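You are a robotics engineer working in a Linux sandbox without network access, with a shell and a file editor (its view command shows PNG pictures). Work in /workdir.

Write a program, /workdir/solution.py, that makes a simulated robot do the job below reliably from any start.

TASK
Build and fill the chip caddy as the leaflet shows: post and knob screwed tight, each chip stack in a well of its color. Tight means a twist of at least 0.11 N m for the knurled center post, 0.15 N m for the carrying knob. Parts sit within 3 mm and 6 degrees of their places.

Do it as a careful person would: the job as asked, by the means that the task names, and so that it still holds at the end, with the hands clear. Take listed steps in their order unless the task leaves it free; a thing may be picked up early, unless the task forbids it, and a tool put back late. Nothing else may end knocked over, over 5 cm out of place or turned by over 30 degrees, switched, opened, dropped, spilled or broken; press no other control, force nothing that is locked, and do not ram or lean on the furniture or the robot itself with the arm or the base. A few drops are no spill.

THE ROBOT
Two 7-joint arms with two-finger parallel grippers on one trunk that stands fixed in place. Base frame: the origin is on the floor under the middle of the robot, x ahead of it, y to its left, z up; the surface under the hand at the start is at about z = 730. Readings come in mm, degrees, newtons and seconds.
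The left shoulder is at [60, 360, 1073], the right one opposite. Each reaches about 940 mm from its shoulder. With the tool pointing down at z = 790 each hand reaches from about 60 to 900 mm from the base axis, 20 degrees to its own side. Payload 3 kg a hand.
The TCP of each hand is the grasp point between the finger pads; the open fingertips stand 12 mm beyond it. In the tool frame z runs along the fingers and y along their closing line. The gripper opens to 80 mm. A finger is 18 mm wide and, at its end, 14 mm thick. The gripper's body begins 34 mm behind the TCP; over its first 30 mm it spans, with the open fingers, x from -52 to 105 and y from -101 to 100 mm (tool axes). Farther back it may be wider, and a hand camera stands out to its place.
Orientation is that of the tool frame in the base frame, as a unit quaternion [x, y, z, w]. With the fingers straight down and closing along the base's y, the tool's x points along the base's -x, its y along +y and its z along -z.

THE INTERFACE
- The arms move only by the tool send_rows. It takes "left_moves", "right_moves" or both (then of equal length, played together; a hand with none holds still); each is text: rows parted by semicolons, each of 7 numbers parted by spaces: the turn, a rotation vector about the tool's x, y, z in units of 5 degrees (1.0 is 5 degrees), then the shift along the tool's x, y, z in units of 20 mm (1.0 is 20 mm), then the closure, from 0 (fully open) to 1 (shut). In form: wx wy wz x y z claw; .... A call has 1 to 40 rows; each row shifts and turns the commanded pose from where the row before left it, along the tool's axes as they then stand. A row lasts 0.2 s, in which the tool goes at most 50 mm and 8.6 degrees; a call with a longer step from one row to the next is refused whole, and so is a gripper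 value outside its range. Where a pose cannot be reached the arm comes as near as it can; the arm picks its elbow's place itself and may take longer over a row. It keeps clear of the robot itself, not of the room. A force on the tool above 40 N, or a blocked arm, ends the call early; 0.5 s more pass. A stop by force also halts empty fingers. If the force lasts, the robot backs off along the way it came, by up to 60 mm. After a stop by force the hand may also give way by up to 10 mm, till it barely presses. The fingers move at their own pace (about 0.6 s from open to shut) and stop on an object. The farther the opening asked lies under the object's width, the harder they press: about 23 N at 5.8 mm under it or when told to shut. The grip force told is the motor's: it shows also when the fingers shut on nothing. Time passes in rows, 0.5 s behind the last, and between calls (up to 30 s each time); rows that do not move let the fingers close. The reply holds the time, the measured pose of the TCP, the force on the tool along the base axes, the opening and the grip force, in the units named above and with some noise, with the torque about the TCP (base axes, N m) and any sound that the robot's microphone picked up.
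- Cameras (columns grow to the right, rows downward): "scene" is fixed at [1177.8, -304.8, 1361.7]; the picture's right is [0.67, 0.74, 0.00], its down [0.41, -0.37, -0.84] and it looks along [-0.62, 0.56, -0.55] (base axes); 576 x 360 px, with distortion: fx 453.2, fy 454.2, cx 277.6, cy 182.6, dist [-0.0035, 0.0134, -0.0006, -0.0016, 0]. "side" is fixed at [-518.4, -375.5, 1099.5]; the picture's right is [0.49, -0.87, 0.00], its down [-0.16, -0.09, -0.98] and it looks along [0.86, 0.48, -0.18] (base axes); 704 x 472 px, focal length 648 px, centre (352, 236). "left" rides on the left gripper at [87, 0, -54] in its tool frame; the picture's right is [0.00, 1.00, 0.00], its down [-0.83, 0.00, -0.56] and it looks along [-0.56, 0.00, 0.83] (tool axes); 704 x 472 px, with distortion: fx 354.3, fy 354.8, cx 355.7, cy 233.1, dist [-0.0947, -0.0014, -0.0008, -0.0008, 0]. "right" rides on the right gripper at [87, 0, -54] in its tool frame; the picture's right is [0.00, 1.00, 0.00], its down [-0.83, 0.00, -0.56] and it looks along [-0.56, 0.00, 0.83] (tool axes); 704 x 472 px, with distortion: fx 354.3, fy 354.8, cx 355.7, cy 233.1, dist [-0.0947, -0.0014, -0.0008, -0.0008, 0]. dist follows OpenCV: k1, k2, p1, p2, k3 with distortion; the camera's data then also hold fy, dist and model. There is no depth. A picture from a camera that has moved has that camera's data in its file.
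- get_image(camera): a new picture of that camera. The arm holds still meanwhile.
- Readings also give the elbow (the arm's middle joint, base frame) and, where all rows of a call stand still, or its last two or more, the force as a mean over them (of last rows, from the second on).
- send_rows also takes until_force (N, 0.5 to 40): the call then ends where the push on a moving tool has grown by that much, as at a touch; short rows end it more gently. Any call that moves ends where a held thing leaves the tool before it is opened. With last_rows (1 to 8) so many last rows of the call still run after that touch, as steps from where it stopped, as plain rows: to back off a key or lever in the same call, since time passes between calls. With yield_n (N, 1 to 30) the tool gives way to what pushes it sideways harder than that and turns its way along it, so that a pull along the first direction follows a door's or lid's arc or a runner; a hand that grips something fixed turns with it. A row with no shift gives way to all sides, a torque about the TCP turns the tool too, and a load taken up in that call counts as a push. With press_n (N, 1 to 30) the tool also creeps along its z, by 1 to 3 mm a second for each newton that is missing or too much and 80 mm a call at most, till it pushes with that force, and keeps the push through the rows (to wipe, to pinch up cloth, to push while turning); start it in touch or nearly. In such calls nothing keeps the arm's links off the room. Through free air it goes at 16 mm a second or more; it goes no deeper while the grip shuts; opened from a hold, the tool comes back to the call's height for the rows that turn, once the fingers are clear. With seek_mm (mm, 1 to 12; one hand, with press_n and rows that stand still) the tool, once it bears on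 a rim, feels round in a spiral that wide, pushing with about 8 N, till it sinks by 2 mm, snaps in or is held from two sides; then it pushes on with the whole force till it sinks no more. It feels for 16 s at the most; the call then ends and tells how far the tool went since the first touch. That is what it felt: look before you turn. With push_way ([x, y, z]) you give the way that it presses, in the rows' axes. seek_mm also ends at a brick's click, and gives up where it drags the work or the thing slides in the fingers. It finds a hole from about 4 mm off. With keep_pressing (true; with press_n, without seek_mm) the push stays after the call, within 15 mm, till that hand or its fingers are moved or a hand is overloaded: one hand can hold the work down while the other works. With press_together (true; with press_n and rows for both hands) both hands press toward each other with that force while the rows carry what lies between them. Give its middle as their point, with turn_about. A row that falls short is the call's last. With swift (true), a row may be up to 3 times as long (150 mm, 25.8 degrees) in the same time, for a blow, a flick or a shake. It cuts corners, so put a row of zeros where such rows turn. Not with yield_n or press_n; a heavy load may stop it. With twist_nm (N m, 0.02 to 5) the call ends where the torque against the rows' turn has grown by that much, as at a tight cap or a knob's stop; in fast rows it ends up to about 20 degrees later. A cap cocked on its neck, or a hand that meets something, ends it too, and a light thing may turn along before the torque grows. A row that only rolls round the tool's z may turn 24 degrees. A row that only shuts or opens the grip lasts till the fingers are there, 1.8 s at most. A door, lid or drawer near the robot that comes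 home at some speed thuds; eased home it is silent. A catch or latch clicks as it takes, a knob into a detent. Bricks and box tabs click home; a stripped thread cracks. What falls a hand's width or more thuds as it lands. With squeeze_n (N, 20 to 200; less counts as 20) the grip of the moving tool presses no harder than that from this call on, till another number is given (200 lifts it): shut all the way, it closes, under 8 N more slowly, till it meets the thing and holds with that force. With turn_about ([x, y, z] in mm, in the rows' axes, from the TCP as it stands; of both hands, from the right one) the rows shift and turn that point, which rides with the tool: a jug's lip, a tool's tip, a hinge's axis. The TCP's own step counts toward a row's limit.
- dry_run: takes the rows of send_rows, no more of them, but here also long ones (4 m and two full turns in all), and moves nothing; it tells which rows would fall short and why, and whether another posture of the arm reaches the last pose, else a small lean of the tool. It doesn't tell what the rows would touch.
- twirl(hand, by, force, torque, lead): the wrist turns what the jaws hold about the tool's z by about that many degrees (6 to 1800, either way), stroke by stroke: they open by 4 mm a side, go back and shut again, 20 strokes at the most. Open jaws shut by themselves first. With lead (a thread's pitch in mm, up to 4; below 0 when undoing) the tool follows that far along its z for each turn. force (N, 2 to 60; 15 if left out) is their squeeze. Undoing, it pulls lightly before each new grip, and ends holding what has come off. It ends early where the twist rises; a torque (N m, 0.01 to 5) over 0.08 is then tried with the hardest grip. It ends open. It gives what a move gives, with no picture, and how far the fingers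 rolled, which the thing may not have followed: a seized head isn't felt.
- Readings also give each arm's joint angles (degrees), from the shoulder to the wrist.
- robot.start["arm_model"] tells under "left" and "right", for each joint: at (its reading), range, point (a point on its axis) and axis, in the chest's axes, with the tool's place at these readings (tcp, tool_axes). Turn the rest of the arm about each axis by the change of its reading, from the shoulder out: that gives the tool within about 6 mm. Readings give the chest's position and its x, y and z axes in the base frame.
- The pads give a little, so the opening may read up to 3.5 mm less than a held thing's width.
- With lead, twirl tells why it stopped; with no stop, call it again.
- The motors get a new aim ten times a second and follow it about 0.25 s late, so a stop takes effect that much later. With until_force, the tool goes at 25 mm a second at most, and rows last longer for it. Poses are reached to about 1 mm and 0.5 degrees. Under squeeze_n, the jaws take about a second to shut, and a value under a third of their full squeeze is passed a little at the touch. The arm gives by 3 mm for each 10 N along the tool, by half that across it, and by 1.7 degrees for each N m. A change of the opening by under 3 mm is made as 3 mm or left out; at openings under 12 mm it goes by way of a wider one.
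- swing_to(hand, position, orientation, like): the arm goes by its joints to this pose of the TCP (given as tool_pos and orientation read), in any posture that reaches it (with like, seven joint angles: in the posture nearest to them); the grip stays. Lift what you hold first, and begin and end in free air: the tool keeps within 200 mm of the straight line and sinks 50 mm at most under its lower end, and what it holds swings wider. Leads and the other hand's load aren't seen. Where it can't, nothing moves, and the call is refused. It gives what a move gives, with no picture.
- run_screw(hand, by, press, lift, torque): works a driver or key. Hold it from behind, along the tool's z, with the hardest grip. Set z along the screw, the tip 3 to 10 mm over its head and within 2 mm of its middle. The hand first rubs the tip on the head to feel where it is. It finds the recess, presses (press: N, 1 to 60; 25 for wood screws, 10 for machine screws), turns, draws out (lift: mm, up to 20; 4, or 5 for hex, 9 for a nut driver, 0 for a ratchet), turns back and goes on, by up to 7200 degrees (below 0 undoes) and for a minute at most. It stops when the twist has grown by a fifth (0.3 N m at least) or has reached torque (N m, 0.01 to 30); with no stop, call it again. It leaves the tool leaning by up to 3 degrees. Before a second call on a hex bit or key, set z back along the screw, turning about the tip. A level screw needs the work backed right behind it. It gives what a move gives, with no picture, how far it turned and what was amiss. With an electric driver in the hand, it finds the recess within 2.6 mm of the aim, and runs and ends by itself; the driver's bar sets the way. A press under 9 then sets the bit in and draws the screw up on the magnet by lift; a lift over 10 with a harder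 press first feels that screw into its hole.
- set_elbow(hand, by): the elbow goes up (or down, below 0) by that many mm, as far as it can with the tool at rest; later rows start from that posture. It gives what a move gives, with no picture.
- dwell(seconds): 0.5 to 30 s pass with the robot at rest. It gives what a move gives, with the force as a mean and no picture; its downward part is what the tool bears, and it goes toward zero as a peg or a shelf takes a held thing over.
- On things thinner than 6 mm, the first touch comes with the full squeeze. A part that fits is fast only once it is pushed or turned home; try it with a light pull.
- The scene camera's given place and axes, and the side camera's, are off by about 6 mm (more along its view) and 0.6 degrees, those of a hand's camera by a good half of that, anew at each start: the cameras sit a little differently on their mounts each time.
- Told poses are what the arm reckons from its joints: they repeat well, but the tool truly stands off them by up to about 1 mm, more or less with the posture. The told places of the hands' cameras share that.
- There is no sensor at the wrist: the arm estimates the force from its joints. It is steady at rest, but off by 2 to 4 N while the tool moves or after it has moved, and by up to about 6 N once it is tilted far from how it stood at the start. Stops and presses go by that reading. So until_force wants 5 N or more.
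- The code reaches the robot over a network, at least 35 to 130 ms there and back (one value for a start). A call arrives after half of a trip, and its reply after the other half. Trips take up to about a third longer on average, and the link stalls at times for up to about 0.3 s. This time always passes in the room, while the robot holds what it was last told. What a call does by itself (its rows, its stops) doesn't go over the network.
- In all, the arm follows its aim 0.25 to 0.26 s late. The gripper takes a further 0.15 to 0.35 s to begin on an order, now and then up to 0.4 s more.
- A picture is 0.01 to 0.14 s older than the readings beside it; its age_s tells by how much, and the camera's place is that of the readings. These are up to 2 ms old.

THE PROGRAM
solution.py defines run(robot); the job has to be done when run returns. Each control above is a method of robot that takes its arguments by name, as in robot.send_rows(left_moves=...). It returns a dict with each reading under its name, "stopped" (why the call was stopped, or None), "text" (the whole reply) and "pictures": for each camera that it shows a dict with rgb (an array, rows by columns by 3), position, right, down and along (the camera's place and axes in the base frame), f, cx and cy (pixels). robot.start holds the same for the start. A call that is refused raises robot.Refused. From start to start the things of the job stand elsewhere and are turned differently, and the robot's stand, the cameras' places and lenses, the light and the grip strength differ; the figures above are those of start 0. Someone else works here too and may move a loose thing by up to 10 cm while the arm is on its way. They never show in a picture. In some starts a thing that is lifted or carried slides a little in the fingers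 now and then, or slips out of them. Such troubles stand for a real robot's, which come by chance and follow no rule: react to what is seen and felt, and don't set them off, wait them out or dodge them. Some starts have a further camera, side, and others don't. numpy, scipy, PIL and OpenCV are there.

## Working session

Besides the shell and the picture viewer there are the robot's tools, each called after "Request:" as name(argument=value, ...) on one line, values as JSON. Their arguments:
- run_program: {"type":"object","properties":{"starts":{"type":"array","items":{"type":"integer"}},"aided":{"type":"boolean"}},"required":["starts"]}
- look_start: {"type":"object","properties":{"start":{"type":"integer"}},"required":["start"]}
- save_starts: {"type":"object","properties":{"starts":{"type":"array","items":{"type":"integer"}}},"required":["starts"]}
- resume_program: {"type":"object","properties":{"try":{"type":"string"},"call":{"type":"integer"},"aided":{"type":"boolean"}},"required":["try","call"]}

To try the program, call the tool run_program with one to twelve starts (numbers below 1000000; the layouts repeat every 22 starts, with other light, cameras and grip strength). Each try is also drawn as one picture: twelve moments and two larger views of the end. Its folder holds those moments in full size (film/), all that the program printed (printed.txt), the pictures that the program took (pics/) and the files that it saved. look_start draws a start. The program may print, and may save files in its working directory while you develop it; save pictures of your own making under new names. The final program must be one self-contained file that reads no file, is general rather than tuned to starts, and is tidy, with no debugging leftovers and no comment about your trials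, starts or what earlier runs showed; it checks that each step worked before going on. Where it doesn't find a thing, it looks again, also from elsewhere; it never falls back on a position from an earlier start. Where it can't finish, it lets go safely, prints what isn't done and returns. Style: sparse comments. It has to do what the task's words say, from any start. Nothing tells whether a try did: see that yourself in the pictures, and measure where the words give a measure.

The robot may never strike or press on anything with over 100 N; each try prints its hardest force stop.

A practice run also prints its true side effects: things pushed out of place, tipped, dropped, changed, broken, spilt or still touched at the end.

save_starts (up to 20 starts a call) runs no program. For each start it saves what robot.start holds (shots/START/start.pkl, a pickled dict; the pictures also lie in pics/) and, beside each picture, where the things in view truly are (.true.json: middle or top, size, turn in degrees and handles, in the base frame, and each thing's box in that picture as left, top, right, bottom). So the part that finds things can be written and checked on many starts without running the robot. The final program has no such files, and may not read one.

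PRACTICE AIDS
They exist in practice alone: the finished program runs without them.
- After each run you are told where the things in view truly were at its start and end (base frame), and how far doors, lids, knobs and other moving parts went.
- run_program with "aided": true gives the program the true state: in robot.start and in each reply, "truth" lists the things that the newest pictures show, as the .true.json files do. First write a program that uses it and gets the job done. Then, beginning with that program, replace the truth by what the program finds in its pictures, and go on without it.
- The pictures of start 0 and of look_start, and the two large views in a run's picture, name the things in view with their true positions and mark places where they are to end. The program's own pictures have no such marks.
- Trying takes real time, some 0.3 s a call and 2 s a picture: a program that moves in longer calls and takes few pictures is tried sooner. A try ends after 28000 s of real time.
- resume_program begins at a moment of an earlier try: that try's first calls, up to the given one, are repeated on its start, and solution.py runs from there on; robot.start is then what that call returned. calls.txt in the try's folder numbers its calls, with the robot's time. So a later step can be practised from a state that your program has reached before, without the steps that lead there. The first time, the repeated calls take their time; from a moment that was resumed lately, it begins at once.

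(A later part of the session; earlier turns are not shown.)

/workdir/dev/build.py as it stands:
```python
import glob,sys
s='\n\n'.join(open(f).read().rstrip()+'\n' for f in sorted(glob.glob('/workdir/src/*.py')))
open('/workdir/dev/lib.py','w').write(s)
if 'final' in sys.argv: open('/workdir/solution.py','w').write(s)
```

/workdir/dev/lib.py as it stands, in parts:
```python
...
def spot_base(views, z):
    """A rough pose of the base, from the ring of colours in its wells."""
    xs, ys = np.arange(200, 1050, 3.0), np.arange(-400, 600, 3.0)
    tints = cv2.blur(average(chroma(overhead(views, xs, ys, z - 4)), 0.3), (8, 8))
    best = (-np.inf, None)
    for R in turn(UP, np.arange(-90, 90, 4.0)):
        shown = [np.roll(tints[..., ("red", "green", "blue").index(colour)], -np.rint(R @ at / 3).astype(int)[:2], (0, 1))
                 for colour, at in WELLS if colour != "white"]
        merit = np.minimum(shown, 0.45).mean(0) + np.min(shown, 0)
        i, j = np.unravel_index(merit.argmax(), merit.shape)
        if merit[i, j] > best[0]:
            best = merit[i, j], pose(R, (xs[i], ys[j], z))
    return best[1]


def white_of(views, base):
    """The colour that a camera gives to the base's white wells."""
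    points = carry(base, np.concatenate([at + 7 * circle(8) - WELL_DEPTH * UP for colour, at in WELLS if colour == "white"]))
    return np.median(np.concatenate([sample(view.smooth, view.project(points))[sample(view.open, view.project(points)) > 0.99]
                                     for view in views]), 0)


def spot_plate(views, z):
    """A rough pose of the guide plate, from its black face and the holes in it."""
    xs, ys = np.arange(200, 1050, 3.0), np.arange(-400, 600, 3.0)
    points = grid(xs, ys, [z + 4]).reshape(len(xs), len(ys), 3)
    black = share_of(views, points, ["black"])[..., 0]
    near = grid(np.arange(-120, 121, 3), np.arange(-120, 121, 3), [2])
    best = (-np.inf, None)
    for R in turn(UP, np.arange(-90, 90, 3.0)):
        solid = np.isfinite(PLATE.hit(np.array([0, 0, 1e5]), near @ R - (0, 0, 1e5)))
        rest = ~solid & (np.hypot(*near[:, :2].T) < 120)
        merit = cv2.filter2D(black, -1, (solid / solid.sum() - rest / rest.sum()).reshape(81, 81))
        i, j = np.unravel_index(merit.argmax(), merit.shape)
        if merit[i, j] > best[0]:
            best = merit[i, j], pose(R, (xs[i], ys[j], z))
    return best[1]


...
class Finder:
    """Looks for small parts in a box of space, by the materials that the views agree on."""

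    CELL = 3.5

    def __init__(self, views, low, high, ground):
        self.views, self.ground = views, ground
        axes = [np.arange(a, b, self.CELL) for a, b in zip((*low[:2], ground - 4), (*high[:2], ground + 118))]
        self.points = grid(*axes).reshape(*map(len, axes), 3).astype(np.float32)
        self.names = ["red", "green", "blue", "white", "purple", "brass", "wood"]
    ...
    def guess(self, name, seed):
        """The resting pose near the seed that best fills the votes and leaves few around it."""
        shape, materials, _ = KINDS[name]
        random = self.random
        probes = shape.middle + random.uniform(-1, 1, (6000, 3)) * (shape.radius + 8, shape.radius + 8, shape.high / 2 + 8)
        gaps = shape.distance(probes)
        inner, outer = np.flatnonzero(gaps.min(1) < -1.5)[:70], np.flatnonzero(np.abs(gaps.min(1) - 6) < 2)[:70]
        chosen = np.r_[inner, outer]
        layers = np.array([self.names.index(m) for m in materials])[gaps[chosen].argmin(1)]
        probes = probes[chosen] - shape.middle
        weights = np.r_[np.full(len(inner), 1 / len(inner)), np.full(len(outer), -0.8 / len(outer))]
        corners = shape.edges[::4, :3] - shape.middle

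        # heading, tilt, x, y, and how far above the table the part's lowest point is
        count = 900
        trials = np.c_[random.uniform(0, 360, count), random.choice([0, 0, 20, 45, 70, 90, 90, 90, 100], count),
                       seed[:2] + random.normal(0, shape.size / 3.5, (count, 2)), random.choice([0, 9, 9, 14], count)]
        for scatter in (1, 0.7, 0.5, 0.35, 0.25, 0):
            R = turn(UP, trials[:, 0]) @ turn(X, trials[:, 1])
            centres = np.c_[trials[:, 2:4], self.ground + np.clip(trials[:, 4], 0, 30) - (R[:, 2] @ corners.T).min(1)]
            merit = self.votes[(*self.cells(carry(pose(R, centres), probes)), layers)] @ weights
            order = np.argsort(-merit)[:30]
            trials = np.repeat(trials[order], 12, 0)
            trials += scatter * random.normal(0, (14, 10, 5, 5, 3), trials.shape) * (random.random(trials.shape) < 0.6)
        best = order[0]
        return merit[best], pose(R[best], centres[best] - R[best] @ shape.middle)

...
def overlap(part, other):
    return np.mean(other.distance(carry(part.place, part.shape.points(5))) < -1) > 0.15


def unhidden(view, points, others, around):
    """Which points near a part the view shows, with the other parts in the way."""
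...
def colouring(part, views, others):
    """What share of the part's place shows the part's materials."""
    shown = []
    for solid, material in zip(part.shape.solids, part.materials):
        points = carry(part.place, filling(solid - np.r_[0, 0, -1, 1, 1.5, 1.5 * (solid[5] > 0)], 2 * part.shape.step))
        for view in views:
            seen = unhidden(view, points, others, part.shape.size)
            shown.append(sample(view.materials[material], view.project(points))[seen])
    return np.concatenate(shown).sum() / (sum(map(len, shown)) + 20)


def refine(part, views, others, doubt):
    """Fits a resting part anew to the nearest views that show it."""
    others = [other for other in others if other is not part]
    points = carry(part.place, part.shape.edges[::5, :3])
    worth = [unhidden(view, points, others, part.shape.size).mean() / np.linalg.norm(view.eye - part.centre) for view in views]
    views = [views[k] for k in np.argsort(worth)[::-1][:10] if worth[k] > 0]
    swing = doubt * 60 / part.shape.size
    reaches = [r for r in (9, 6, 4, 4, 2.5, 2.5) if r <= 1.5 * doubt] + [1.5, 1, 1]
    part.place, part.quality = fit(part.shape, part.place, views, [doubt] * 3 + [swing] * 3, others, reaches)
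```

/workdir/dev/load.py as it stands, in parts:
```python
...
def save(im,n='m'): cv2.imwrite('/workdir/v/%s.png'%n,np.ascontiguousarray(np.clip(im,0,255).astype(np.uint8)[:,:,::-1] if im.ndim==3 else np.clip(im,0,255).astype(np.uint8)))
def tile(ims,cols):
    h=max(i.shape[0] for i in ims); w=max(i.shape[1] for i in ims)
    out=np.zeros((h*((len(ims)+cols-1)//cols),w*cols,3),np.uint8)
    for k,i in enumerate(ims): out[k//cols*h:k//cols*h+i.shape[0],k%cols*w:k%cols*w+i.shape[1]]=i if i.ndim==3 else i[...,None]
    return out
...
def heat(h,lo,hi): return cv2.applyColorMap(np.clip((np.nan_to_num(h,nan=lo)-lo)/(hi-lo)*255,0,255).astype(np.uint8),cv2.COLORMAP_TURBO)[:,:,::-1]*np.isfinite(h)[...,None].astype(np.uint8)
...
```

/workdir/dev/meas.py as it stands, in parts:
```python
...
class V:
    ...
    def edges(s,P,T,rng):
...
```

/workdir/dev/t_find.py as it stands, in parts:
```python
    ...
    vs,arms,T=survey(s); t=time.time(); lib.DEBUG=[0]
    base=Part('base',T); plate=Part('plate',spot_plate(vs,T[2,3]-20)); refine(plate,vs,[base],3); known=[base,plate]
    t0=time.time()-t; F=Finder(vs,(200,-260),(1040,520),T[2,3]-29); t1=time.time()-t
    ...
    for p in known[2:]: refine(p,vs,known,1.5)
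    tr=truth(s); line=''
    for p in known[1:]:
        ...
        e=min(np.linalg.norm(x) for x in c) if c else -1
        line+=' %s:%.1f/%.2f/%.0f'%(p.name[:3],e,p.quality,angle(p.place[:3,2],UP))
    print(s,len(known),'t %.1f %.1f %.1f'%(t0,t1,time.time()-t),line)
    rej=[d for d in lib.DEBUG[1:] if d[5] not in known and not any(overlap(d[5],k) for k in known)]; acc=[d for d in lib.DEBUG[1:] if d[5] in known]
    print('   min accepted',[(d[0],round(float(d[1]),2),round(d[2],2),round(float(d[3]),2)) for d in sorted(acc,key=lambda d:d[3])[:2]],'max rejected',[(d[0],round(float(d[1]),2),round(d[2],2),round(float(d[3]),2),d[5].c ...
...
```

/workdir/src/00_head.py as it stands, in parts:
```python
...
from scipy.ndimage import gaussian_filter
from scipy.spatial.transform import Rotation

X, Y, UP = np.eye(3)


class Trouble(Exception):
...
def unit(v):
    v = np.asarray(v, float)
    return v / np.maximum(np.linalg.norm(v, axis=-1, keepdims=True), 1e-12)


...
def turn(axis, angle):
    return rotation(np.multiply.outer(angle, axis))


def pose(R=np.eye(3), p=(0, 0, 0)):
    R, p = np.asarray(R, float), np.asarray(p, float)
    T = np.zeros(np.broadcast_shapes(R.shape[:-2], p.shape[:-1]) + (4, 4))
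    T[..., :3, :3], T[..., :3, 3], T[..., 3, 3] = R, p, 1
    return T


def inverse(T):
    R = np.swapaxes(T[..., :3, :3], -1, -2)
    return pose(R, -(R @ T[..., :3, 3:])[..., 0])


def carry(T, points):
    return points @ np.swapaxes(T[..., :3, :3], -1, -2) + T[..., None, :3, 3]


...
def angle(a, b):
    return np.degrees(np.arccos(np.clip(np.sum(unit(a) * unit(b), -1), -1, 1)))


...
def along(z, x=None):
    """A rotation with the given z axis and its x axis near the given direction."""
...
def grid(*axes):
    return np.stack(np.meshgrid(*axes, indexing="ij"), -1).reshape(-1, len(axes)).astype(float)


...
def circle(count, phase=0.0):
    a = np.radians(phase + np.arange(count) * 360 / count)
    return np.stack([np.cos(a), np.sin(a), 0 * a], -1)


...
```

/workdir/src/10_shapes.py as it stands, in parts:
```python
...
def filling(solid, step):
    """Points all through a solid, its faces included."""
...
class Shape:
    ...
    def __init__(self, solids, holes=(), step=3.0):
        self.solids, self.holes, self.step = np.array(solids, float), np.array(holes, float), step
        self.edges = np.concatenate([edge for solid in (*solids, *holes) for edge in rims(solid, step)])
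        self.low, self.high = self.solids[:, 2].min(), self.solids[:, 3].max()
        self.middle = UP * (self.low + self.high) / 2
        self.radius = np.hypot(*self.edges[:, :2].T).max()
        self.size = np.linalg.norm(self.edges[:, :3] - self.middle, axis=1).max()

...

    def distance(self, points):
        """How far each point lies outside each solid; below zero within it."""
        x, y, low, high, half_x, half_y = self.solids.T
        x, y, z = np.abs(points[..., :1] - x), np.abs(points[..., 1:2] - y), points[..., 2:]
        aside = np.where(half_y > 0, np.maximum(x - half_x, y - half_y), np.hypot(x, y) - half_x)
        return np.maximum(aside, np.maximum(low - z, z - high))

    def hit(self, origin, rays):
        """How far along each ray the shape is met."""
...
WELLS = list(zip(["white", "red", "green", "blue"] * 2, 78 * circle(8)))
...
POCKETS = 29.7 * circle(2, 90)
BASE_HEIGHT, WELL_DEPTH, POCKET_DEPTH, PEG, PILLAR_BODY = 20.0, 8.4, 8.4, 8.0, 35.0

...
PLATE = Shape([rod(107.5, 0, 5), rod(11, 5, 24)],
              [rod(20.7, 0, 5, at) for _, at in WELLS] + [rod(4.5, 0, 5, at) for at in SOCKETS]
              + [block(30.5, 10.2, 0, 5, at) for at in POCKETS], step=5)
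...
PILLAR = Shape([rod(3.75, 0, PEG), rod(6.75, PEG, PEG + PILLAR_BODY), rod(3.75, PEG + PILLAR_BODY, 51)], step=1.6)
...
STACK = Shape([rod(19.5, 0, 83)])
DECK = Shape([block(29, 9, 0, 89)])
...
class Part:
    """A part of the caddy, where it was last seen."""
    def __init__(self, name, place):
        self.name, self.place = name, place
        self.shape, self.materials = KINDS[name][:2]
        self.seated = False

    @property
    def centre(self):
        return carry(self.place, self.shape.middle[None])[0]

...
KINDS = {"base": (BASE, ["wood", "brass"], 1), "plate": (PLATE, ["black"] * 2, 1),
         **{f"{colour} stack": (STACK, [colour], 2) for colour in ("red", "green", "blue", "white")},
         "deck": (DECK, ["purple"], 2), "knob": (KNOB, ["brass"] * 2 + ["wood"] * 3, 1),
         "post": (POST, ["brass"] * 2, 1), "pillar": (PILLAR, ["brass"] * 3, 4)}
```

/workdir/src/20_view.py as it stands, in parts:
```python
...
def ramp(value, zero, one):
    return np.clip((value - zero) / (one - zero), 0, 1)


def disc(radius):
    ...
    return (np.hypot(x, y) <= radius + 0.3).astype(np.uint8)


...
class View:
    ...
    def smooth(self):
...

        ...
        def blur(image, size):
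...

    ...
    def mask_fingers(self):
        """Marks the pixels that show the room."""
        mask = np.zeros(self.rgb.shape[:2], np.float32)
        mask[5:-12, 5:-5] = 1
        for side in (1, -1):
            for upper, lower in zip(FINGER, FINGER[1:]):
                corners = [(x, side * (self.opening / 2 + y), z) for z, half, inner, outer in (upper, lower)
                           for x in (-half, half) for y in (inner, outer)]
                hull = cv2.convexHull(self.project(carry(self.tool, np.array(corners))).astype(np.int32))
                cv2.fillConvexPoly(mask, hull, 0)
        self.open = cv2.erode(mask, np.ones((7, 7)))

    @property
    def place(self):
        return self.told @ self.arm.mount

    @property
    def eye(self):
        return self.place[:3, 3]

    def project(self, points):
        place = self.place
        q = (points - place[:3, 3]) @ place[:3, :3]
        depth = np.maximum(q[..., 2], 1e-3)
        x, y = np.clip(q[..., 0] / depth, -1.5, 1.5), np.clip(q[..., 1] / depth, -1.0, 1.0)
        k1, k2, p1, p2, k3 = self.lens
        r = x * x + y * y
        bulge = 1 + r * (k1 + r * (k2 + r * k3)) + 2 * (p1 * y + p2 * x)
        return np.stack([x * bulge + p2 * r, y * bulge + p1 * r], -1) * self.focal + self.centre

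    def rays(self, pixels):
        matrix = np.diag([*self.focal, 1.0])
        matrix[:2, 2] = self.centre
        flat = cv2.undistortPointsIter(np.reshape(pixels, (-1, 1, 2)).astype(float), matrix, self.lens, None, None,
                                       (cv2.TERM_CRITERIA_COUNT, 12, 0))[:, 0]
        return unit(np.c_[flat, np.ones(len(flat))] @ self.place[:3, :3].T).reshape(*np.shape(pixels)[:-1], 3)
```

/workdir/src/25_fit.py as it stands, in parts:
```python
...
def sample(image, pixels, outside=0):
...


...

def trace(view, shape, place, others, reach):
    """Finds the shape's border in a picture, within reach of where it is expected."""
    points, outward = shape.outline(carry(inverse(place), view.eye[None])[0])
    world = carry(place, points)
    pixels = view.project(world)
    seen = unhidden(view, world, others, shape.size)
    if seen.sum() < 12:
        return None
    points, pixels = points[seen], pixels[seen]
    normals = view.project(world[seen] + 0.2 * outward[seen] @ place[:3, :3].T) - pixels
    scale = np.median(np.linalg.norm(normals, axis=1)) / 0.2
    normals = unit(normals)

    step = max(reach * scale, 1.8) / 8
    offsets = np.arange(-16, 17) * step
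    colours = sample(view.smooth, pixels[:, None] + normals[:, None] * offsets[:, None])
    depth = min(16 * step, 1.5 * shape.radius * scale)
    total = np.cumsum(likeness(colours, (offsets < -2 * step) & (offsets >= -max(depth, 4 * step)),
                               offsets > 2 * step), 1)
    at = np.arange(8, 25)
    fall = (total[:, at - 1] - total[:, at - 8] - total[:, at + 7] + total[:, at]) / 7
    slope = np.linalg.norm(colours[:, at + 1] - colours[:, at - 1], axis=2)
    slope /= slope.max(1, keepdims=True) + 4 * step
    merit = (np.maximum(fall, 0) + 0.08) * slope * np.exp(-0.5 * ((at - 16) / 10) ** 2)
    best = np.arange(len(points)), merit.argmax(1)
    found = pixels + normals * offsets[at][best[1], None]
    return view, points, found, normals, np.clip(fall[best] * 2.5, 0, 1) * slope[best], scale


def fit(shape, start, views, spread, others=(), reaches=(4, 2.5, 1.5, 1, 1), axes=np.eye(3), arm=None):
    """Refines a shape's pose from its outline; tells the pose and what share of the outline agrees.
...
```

View /workdir/v/m.png

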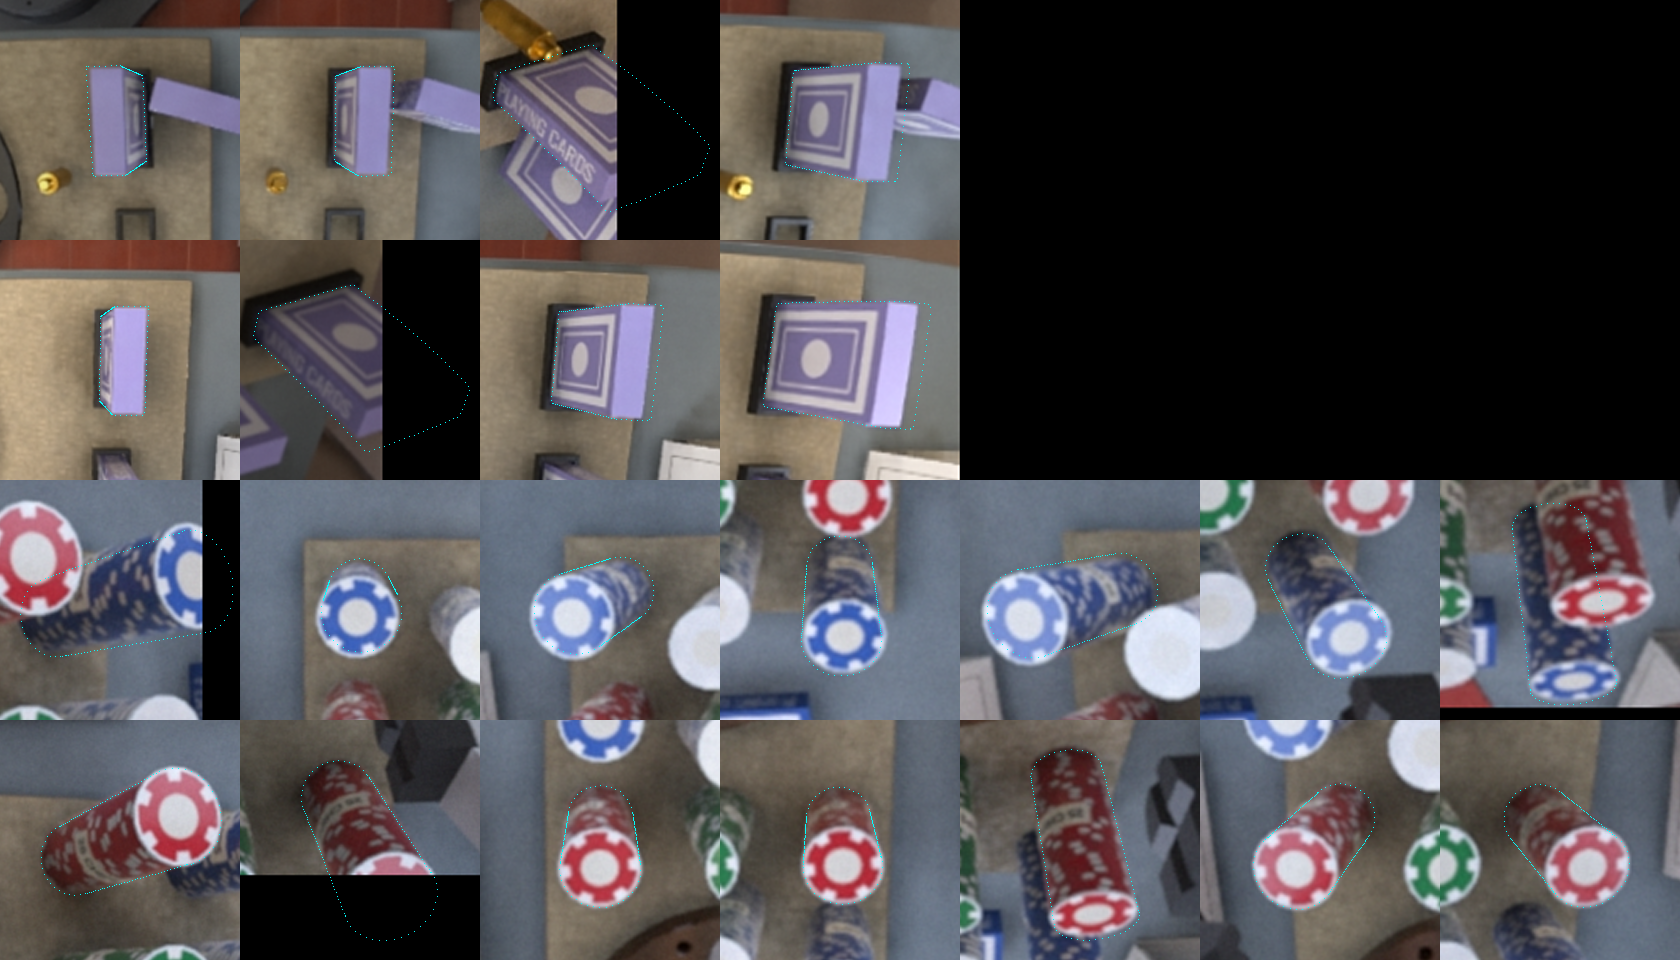

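```bash
cd /workdir; cat > src/50_find.py <<'E'
# ---------------------------------------------------------------- finding the parts

def plane(xs, ys, z):
    return grid(xs, ys, [z]).reshape(len(xs), len(ys), 3)


def share_of(views, points, materials, known=()):
    """In what share of the views each point looks like each material, where no known part may hide it."""
    total = np.zeros((len(materials),) + points.shape[:-1], np.float32)
    count = total + 0.4
    for view in views:
        pixels = view.project(points).astype(np.float32)
        free = view.open.copy()
        for part in known:
            cv2.fillConvexPoly(free, view.hull(carry(part.place, part.shape.edges[:, :3])), 0)
        for k, material in enumerate(materials):
            shown = view.materials[material] * view.open
            total[k] += sample(shown, pixels)
            count[k] += sample(np.maximum(shown, free), pixels)
    return total / count, count


def spot_base(views, z):
    """A rough pose of the base, from the ring of colours in its wells."""
    xs, ys = (np.arange(*ends, 3.0) for ends in TABLE.T)
    total, count = 0, 0.3
    for view in views:
        pixels = view.project(plane(xs, ys, z - 4))
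        light, seen = np.log(sample(view.smooth, pixels) + 10), sample(view.open, pixels)[..., None]
        total, count = total + seen * (light - light.mean(-1, keepdims=True)), count + seen
    tints = dict(zip(("red", "green", "blue"), cv2.split(cv2.blur(total / count, (8, 8)))))
    best = (-np.inf, None)
    for R in turn(UP, np.arange(-90, 90, 4.0)):
        shown = [np.roll(tints[colour], -np.rint(R @ at / 3).astype(int)[:2], (0, 1))
                 for colour, at in WELLS if colour != "white"]
        merit = np.minimum(shown, 0.45).mean(0) + np.min(shown, 0)
        i, j = np.unravel_index(merit.argmax(), merit.shape)
        if merit[i, j] > best[0]:
            best = merit[i, j], pose(R, (xs[i], ys[j], z))
    return best[1]


def spot_plate(views, z):
    """A rough pose of the guide plate, from its black face and the holes in it."""
    xs, ys = (np.arange(*ends, 3.0) for ends in TABLE.T)
    black = share_of(views, plane(xs, ys, z + 4), ["black"])[0][0]
    near = grid(np.arange(-120, 121, 3), np.arange(-120, 121, 3), [2])
    best = (-np.inf, None)
    for R in turn(UP, np.arange(-90, 90, 3.0)):
        solid = np.isfinite(PLATE.hit(1e5 * UP, near @ R - 1e5 * UP))
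        rest = ~solid & (np.hypot(*near[:, :2].T) < 120)
        merit = cv2.filter2D(black, -1, (solid / solid.sum() - rest / rest.sum()).reshape(81, 81))
        i, j = np.unravel_index(merit.argmax(), merit.shape)
        if merit[i, j] > best[0]:
            best = merit[i, j], pose(R, (xs[i], ys[j], z))
    return best[1]


def white_of(views, base):
    """The colour that a camera gives to the base's white wells."""
    floors = [at + 7 * circle(8) - WELL_DEPTH * UP for colour, at in WELLS if colour == "white"]
    pixels = [view.project(carry(base, np.concatenate(floors))) for view in views]
    return np.median(np.concatenate([sample(view.smooth, p)[sample(view.open, p) > 0.99]
                                     for view, p in zip(views, pixels)]), 0)


def colouring(part, views, others):
    """What share of the part's place shows the part's materials."""
    shown = []
    for solid, material in zip(part.shape.solids, part.materials):
        core = solid - np.r_[0, 0, -1, 1, 1.5, 1.5 * (solid[5] > 0)]
        points = carry(part.place, filling(core, 2 * part.shape.step))
        for view in views:
            seen = unhidden(view, points, others, part.shape.size)
            shown.append(sample(view.materials[material], view.project(points))[seen])
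    return np.concatenate(shown).sum() / (sum(map(len, shown)) + 20)


def refine(part, views, others, ground, doubt):
    """Fits a resting part anew to the nearest views that show it."""
    others = [other for other in others if other is not part]
    points = carry(part.place, part.shape.edges[::5, :3])
    worth = [unhidden(view, points, others, part.shape.size).mean() / np.linalg.norm(view.eye - part.centre)
             for view in views]
    views = [views[k] for k in np.argsort(worth)[::-1][:10] if worth[k] > 0]
    swing = doubt * 60 / part.shape.size
    reaches = [r for r in (9, 6, 4, 4, 2.5, 2.5) if r <= 1.5 * doubt] + [1.5, 1, 1]
    part.place, part.quality = fit(part.shape, part.place, views, [doubt] * 3 + [swing] * 3, others, reaches)

    # What stands is plumb and has its foot on the mat or the table; a frame may hide a deck's foot.
    part.put_upright()
    foot = part.place[2, 3]
    level = ground + MAT * (foot > ground + MAT / 2)
    if part.tilt < 4 and abs(foot - level) < (12 if part.name == "deck" else 3):
        plumb = pose(along(UP, part.place[:3, 0]), (*part.centre[:2], level))
        part.place, part.quality = fit(part.shape, plumb, views, [doubt, doubt, 0.05, 0.01, 0.01, swing], others,
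                                       (2.5, 1.5, 1))


class Finder:
    """Looks for small parts in a box of space, by the materials that the views agree on."""

    CELL = 3.5

    def __init__(self, views, box, ground, known, names):
        self.views, self.ground, self.known = views, ground, known
        axes = [np.arange(*ends, self.CELL) for ends in (*box.T, (ground - 4, ground + 118))]
        self.points = grid(*axes).reshape(*map(len, axes), 3).astype(np.float32)
        self.materials = sorted({material for name in names for material in KINDS[name][1]})
        tall = [part for part in known if part.shape.size < 100]
        shares = share_of(views, self.points.reshape(len(axes[0]), -1, 3), self.materials, tall)[0]
        self.votes = shares.reshape(-1, *self.points.shape[:3]) ** 2
        self.random = np.random.default_rng(len(views) + len(known))
        for part in known:
            self.clear(part)

    def cells(self, points):
        index = np.rint((points - self.points[0, 0, 0]) / self.CELL).astype(int)
        return tuple(np.moveaxis(np.clip(index, 0, np.array(self.points.shape[:3]) - 1), -1, 0))

    def clear(self, part):
        box = tuple(slice(a, b + 1) for a, b in self.cells(part.centre + np.outer((-1, 1), [part.shape.size + 8] * 3)))
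        points = self.points[box]
        self.votes[(slice(None), *box)] *= part.distance(points.reshape(-1, 3)).reshape(points.shape[:3]) > 2.5

    def seeds(self, name, count):
        shape, materials, _ = KINDS[name]
        field = gaussian_filter(self.votes[self.materials.index(materials[0])], shape.solids[0, 4] / 2 / self.CELL)
        field = field[:, :, self.points[0, 0, :, 2] < self.ground + 30 + shape.high / 2].max(2)
        for _ in range(count):
            i, j = np.unravel_index(field.argmax(), field.shape)
            if field[i, j] < 0.06:
                return
            yield self.points[i, j, 0]
            cv2.circle(field, (int(j), int(i)), int((shape.radius + 10) / self.CELL), 0, -1)

    def guess(self, name, seed):
        """The resting pose near the seed that best fills the votes and leaves few around it."""
        shape, materials, _ = KINDS[name]
        random = self.random
        probes = random.uniform(-1, 1, (6000, 3)) * (np.array([shape.radius, shape.radius, shape.high / 2]) + 8)
        gaps = shape.distance(probes + shape.middle)
        inner, outer = np.flatnonzero(gaps.min(1) < -1.5)[:70], np.flatnonzero(np.abs(gaps.min(1) - 6) < 2)[:70]
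        chosen = np.r_[inner, outer]
        layers = np.array([self.materials.index(m) for m in materials])[gaps[chosen].argmin(1)]
        weights = np.r_[np.full(len(inner), 1 / len(inner)), np.full(len(outer), -0.8 / len(outer))]
        corners = shape.edges[::4, :3] - shape.middle

        # Heading, tilt, x, y, and how far above the table the part's lowest point is.
        count = 900
        trials = np.c_[random.uniform(0, 360, count), random.choice([0, 0, 0, 20, 45, 70, 90, 90, 90, 100], count),
                       seed[:2] + random.normal(0, shape.size / 3.5, (count, 2)),
                       random.choice([0, MAT, MAT, MAT + 5, MAT + BASE_HEIGHT], count)]
        for scatter in (1, 0.7, 0.5, 0.35, 0.25, 0):
            R = turn(UP, trials[:, 0]) @ turn(X, trials[:, 1])
            centres = np.c_[trials[:, 2:4], self.ground + np.clip(trials[:, 4], 0, 36) - (R[:, 2] @ corners.T).min(1)]
            merit = self.votes[(layers, *self.cells(carry(pose(R, centres), probes[chosen])))] @ weights
            order = np.argsort(-merit)[:30]
            trials = np.repeat(trials[order], 12, 0)
            trials += scatter * random.normal(0, (14, 10, 5, 5, 3), trials.shape) * (random.random(trials.shape) < 0.6)
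        best = order[0]
        return merit[best], pose(R[best], centres[best] - R[best] @ shape.middle)

    def find(self, name, count, least):
        """Adds the best few parts of this name to the known ones, if their outlines agree well enough."""
        guesses = sorted((self.guess(name, seed) for seed in self.seeds(name, 3 * count + 8)), key=lambda g: -g[0])
        tried, fitted = [], []
        for merit, place in guesses:
            part = Part(name, place)
            if merit < 0.1 or len(tried) > count + 3 or any(np.linalg.norm(part.centre - c) < 6 for c in tried):
                continue
            tried.append(part.centre)
            refine(part, self.views, self.known, self.ground, 4)
            if 0.25 < part.quality < 0.55:
                refine(part, self.views, self.known, self.ground, 4)
            if part.quality > least and part.lowest > self.ground - 5:
                fitted.append((part.quality * colouring(part, self.views, self.known), part))
                if DEBUG: DEBUG.append((name, merit, part.quality, fitted[-1][0], place, part))
        for merit, part in sorted(fitted, key=lambda f: -f[0]):
            if count and merit > 0.5 * least and not any(part.overlaps(other) for other in self.known):
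                self.known.append(part)
                self.clear(part)
                count -= 1


DEBUG = None
E
cat > src/55_relief.py <<'E'
# ---------------------------------------------------------------- what is in the way

def stereo_points(views, ground):
    """Points of the room on which the pictures of neighbouring views agree, with the view they come from."""
    lens = np.array([[88.0, 0, 96], [0, 88, 62], [0, 0, 1]])
    finer = np.diag([3, 3, 1]) @ lens
    images = []
    for view in views:
        rays = np.c_[grid(range(372), range(576))[:, ::-1], np.ones(372 * 576)] @ np.linalg.inv(finer).T
        light = np.log(view.smooth.mean(2) + 8)
        detail = (cv2.GaussianBlur(light, (0, 0), 1.1) - cv2.GaussianBlur(light, (0, 0), 5)) * view.open
        images.append(sample(detail, view.project(carry(view.place, 100 * rays).reshape(372, 576, 3))))
    pixels = np.c_[grid(range(124), range(192))[:, ::-1], np.ones(124 * 192)]
    points = []
    for k, view in enumerate(views):
        own = images[k][::3, ::3]
        power = cv2.blur(own * own, (5, 5)) + 2e-5
        to_rays = view.place[:3, :3] @ np.linalg.inv(lens)
        drops = -1 / np.linspace(1 / (view.eye[2] - ground + 15), 1 / 90, 230)
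        nearest = np.argsort([np.linalg.norm(other.eye - view.eye) for other in views])[1:4]
        scores = np.zeros((len(nearest), len(drops), *own.shape), np.float32)
        for score, j in zip(scores, nearest):
            for i, drop in enumerate(drops):
                warp = finer @ views[j].place[:3, :3].T @ (np.eye(3) + np.outer(view.eye - views[j].eye, UP) / drop)
                other = cv2.warpPerspective(images[j], warp @ to_rays, own.shape[::-1],
                                            flags=cv2.INTER_LINEAR | cv2.WARP_INVERSE_MAP)
                score[i] = cv2.blur(own * other, (5, 5)) / np.sqrt(power * (cv2.blur(other * other, (5, 5)) + 2e-5))
        agreed = (scores.sum(0) - scores.min(0)) / 2
        rays = pixels @ to_rays.T
        found = view.eye + rays * (drops[agreed.argmax(0).ravel()] / np.minimum(rays[:, 2], -0.01))[:, None]
        points.append(found[agreed.max(0).ravel() > 0.72])
    return points


class Terrain:
    """Height maps of the ground and of the things on it that are no parts of the caddy."""

    CELL = 2.0
    CORNER = np.array([0.0, -700.0])
    SIZE = (620, 750)

    def __init__(self, views, ground, parts):
        self.xs, self.ys = (corner + self.CELL * np.arange(size) for corner, size in zip(self.CORNER, self.SIZE))
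        (mat,), (mat_views,) = share_of(views, plane(self.xs, self.ys, ground + MAT), ["mat"], parts)
        (table,), (table_views,) = share_of(views, plane(self.xs, self.ys, ground), ["table"], parts)
        patches = cv2.morphologyEx(((mat > 0.5) & (mat_views > 2.5)).astype(np.uint8), cv2.MORPH_OPEN, disc(2))
        patches = cv2.morphologyEx(patches, cv2.MORPH_CLOSE, disc(6))
        largest = max(cv2.findContours(patches, cv2.RETR_EXTERNAL, cv2.CHAIN_APPROX_NONE)[0], key=cv2.contourArea)
        corners = np.rint(cv2.boxPoints(cv2.minAreaRect(largest))).astype(np.int32)
        on_mat = cv2.fillConvexPoly(np.zeros(self.SIZE, np.uint8), corners, 1)
        self.level = (ground + MAT * on_mat).astype(np.float32)

        # Low things show as ground that is not bare; what the parts hide counts as bare.
        bare, seen = np.where(on_mat, mat, table), np.where(on_mat, mat_views, table_views)
        rim = cv2.morphologyEx(on_mat, cv2.MORPH_GRADIENT, disc(2)) > 0
        self.litter = (ramp(bare + 0.9 / seen, 0.6, 0.3) * ~rim).astype(np.float32)
        unfit = (self.litter > 0.5) | rim | ((on_mat == 0) & (table < 0.4))
        self.room = cv2.distanceTransform((~unfit).astype(np.uint8), cv2.DIST_L2, 5) * self.CELL
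        self.fixed = np.maximum(self.level, self.tall_things(views, ground, parts))

    def cells(self, points):
        index = np.clip(np.rint((points[..., :2] - self.CORNER) / self.CELL), 0, np.array(self.SIZE) - 1).astype(int)
        return index[..., 0], index[..., 1]

    def stamp(self, heights, points):
        np.maximum.at(heights, self.cells(points), points[:, 2])

    def tall_things(self, views, ground, parts):
        clouds = stereo_points([view for view in views if view.eye[2] > ground + 330], ground)
        clouds = [cloud[cloud[:, 2] > ground + MAT + 12] for cloud in clouds]
        points = np.concatenate(clouds)
        backing = sum(cKDTree(cloud).query(points, distance_upper_bound=5)[0] < 5 for cloud in clouds)
        points = points[backing >= 3]
        points = points[np.min([part.distance(points) for part in parts], 0) > 18]
        heights = np.zeros(self.SIZE, np.float32)
        self.stamp(heights, points)
        _, labels, sizes, _ = cv2.connectedComponentsWithStats(cv2.dilate((heights > 0).astype(np.uint8), disc(4)))
        heights *= sizes[labels, cv2.CC_STAT_AREA] > 600
        return cv2.morphologyEx(heights, cv2.MORPH_CLOSE, disc(25))
E
python3 - <<'E'
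p='/workdir/src/00_head.py'; s=open(p).read()
s=s.replace("from scipy.spatial.transform","from scipy.spatial import cKDTree\nfrom scipy.spatial.transform")
s=s.replace("X, Y, UP = np.eye(3)\n","X, Y, UP = np.eye(3)\nTABLE = np.array([[180.0, -300.0], [1040.0, 560.0]])  # corners of the area that is searched\n")
open(p,'w').write(s)
p='/workdir/src/10_shapes.py'; s=open(p).read()
s=s.replace("BASE_HEIGHT, WELL_DEPTH, POCKET_DEPTH, PEG, PILLAR_BODY = 20.0,","MAT, BASE_HEIGHT, WELL_DEPTH, POCKET_DEPTH, PEG, PILLAR_BODY = 9.0, 20.0,")
s=s.replace('''        self.seated = False
''','''        self.seated, self.quality = False, 0.0
''').replace('''    def distance(self, points):
        return self.shape.distance(carry(inverse(self.place), points)).min(-1)
''','''    @property
    def tilt(self):
        return angle(self.place[:3, 2], UP)

    @property
    def lowest(self):
        return carry(self.place, self.shape.edges[:, :3])[:, 2].min()

    @property
    def reversible(self):
        return self.shape in (PILLAR, STACK, DECK)

    def put_upright(self):
        """Names the lower end of a part whose ends are alike its foot."""
        if self.reversible and self.tilt > 90:
            self.place = self.place @ self.shape.reversal

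    def distance(self, points):
        return self.shape.distance(carry(inverse(self.place), points)).min(-1)

    def overlaps(self, other):
        return np.mean(other.distance(carry(self.place, self.shape.points(5))) < -1) > 0.15
''')
s=s.replace('''        self.radius = np''','''        self.reversal = pose(turn(X, 180), 2 * self.middle)
        self.radius = np''')
open(p,'w').write(s)
p='/workdir/src/25_fit.py'; s=open(p).read()
s=s.replace('''def trace(''','''def unhidden(view, points, others, size):
    """Which points of a part of this size the view shows, with the other parts in the way."""
    eye, seen = view.eye, sample(view.open, view.project(points)) > 0.99
    sight = unit(points.mean(0) - eye)
    for other in others:
        offset = other.centre - eye
        if np.linalg.norm(offset - (offset @ sight) * sight) < other.shape.size + size:
            back = inverse(other.place)
            seen &= other.shape.hit(carry(back, eye[None])[0], (points - eye) @ back[:3, :3].T) > 0.995
    return seen


def trace(''')
open(p,'w').write(s)
p='/workdir/src/20_view.py'; s=open(p).read()
s=s.replace('''                hull = cv2.convexHull(self.project(carry(self.tool, np.array(corners))).astype(np.int32))
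                cv2.fillConvexPoly(mask, hull, 0)
''','''                cv2.fillConvexPoly(mask, self.hull(carry(self.tool, np.array(corners))), 0)
''')
a=s.index("    def rays(")
s=s[:a]+'''    def hull(self, points):
        return cv2.convexHull(np.rint(self.project(points)).astype(np.int32))
'''
open(p,'w').write(s)
p='/workdir/dev/t_find.py'; s=open(p).read()
a=s.index("    base=Part"); b=s.index("    tr=truth")
s=s[:a]+'''    g=T[2,3]-29; base=Part('base',T); plate=Part('plate',spot_plate(vs,T[2,3]-20)); refine(plate,vs,[base],g,3); known=[base,plate]
    t0=time.time()-t; passes=0
    for least in (0.52,0.47,0.42):
        miss={n:k[2]-sum(p.name==n for p in known) for n,k in KINDS.items()}; miss={n:c for n,c in miss.items() if c}
        if not miss: break
        F=Finder(vs,TABLE,g,known,miss); passes+=1
        for n,c in miss.items(): F.find(n,c,least)
    for p in known[2:]: refine(p,vs,known,g,1.5)
    t1=time.time()-t; ter=Terrain(vs,g,known); print('passes',passes,end=' ')
    im=heat(ter.fixed,720,1000); im=(im*(1-0.6*ter.litter[...,None])).astype(np.uint8); im[ter.room>25]//=2; im[ter.room>25]+=100
    for p in known: im[ter.cells(carry(p.place,p.shape.edges[:,:3]))]=255
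    save(im[80:560,180:700][::-1,::-1],'t%d'%s); pickle.dump(ter,open('/workdir/dev/ter%d.pkl'%s,'wb'))
'''+s[b:]
s=s.replace("overlap(d[5],k)","d[5].overlaps(k)")
s=s.replace("        line+=' %s:%.1f/%.2f/%.0f'%(p.name[:3],e,p.quality,angle(p.place[:3,2],UP))","        if e>2 or p.quality<0.58: line+=' %s:%.1f/%.2f/%.0f'%(p.name[:3],e,p.quality,p.tilt)")
s+="save(tile([cv2.imread('/workdir/v/t%d.png'%s)[:,:,::-1] for s in res],4))\n"
open(p,'w').write(s)
E
python3 dev/build.py; python3 dev/t_find.py
```

```text
passes 1 36 18 t 3.1 21.0 26.1 
   min accepted [('blue stack', 0.44, 0.69, 0.4), ('red stack', 0.49, 0.59, 0.41)] max rejected []
passes 2 41 18 t 3.0 24.5 29.6 
   min accepted [('blue stack', 0.49, 0.65, 0.44), ('green stack', 0.56, 0.64, 0.44)] max rejected []
passes 2 37 18 t 2.7 24.7 29.8 
   min accepted [('blue stack', 0.5, 0.69, 0.45), ('knob', 0.39, 0.77, 0.45)] max rejected []
passes 1 39 18 t 2.8 22.2 27.4 
   min accepted [('green stack', 0.59, 0.65, 0.46), ('red stack', 0.53, 0.68, 0.48)] max rejected []
passes 1 40 18 t 3.0 22.0 27.3 
   min accepted [('blue stack', 0.48, 0.58, 0.41), ('white stack', 0.5, 0.61, 0.43)] max rejected []
passes 1 25 18 t 2.8 21.5 26.7  gre:1.1/0.56/0
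   min accepted [('blue stack', 0.49, 0.58, 0.39), ('red stack', 0.46, 0.6, 0.41)] max rejected []
passes 1 26 18 t 2.9 22.1 27.2  pil:2.1/0.84/0
   min accepted [('blue stack', 0.49, 0.6, 0.43), ('green stack', 0.57, 0.58, 0.44)] max rejected []
passes 2 27 18 t 2.7 26.1 31.2 
   min accepted [('knob', 0.35, 0.62, 0.35), ('blue stack', 0.49, 0.6, 0.38)] max rejected []
passes 3 30 17 t 2.8 36.2 41.5  red:2.8/0.55/0 gre:2.4/0.57/0 blu:2.3/0.58/0 whi:2.1/0.59/0 dec:2.5/0.76/0 dec:2.1/0.70/0 pil:2.1/0.77/0 pil:2.1/0.75/0 pil:2.1/0.73/89 red:2.4/0.59/0 gre:2.8/0.50/0 whi:2.3/0.58/0
   min accepted [('blue stack', 0.47, 0.58, 0.35), ('green stack', 0.54, 0.5, 0.36)] max rejected []
passes 2 42 18 t 3.0 29.4 35.0  gre:2.1/0.61/0 blu:2.0/0.60/0 gre:1.9/0.50/0
   min accepted [('red stack', 0.44, 0.55, 0.33), ('green stack', 0.61, 0.51, 0.35)] max rejected []
```

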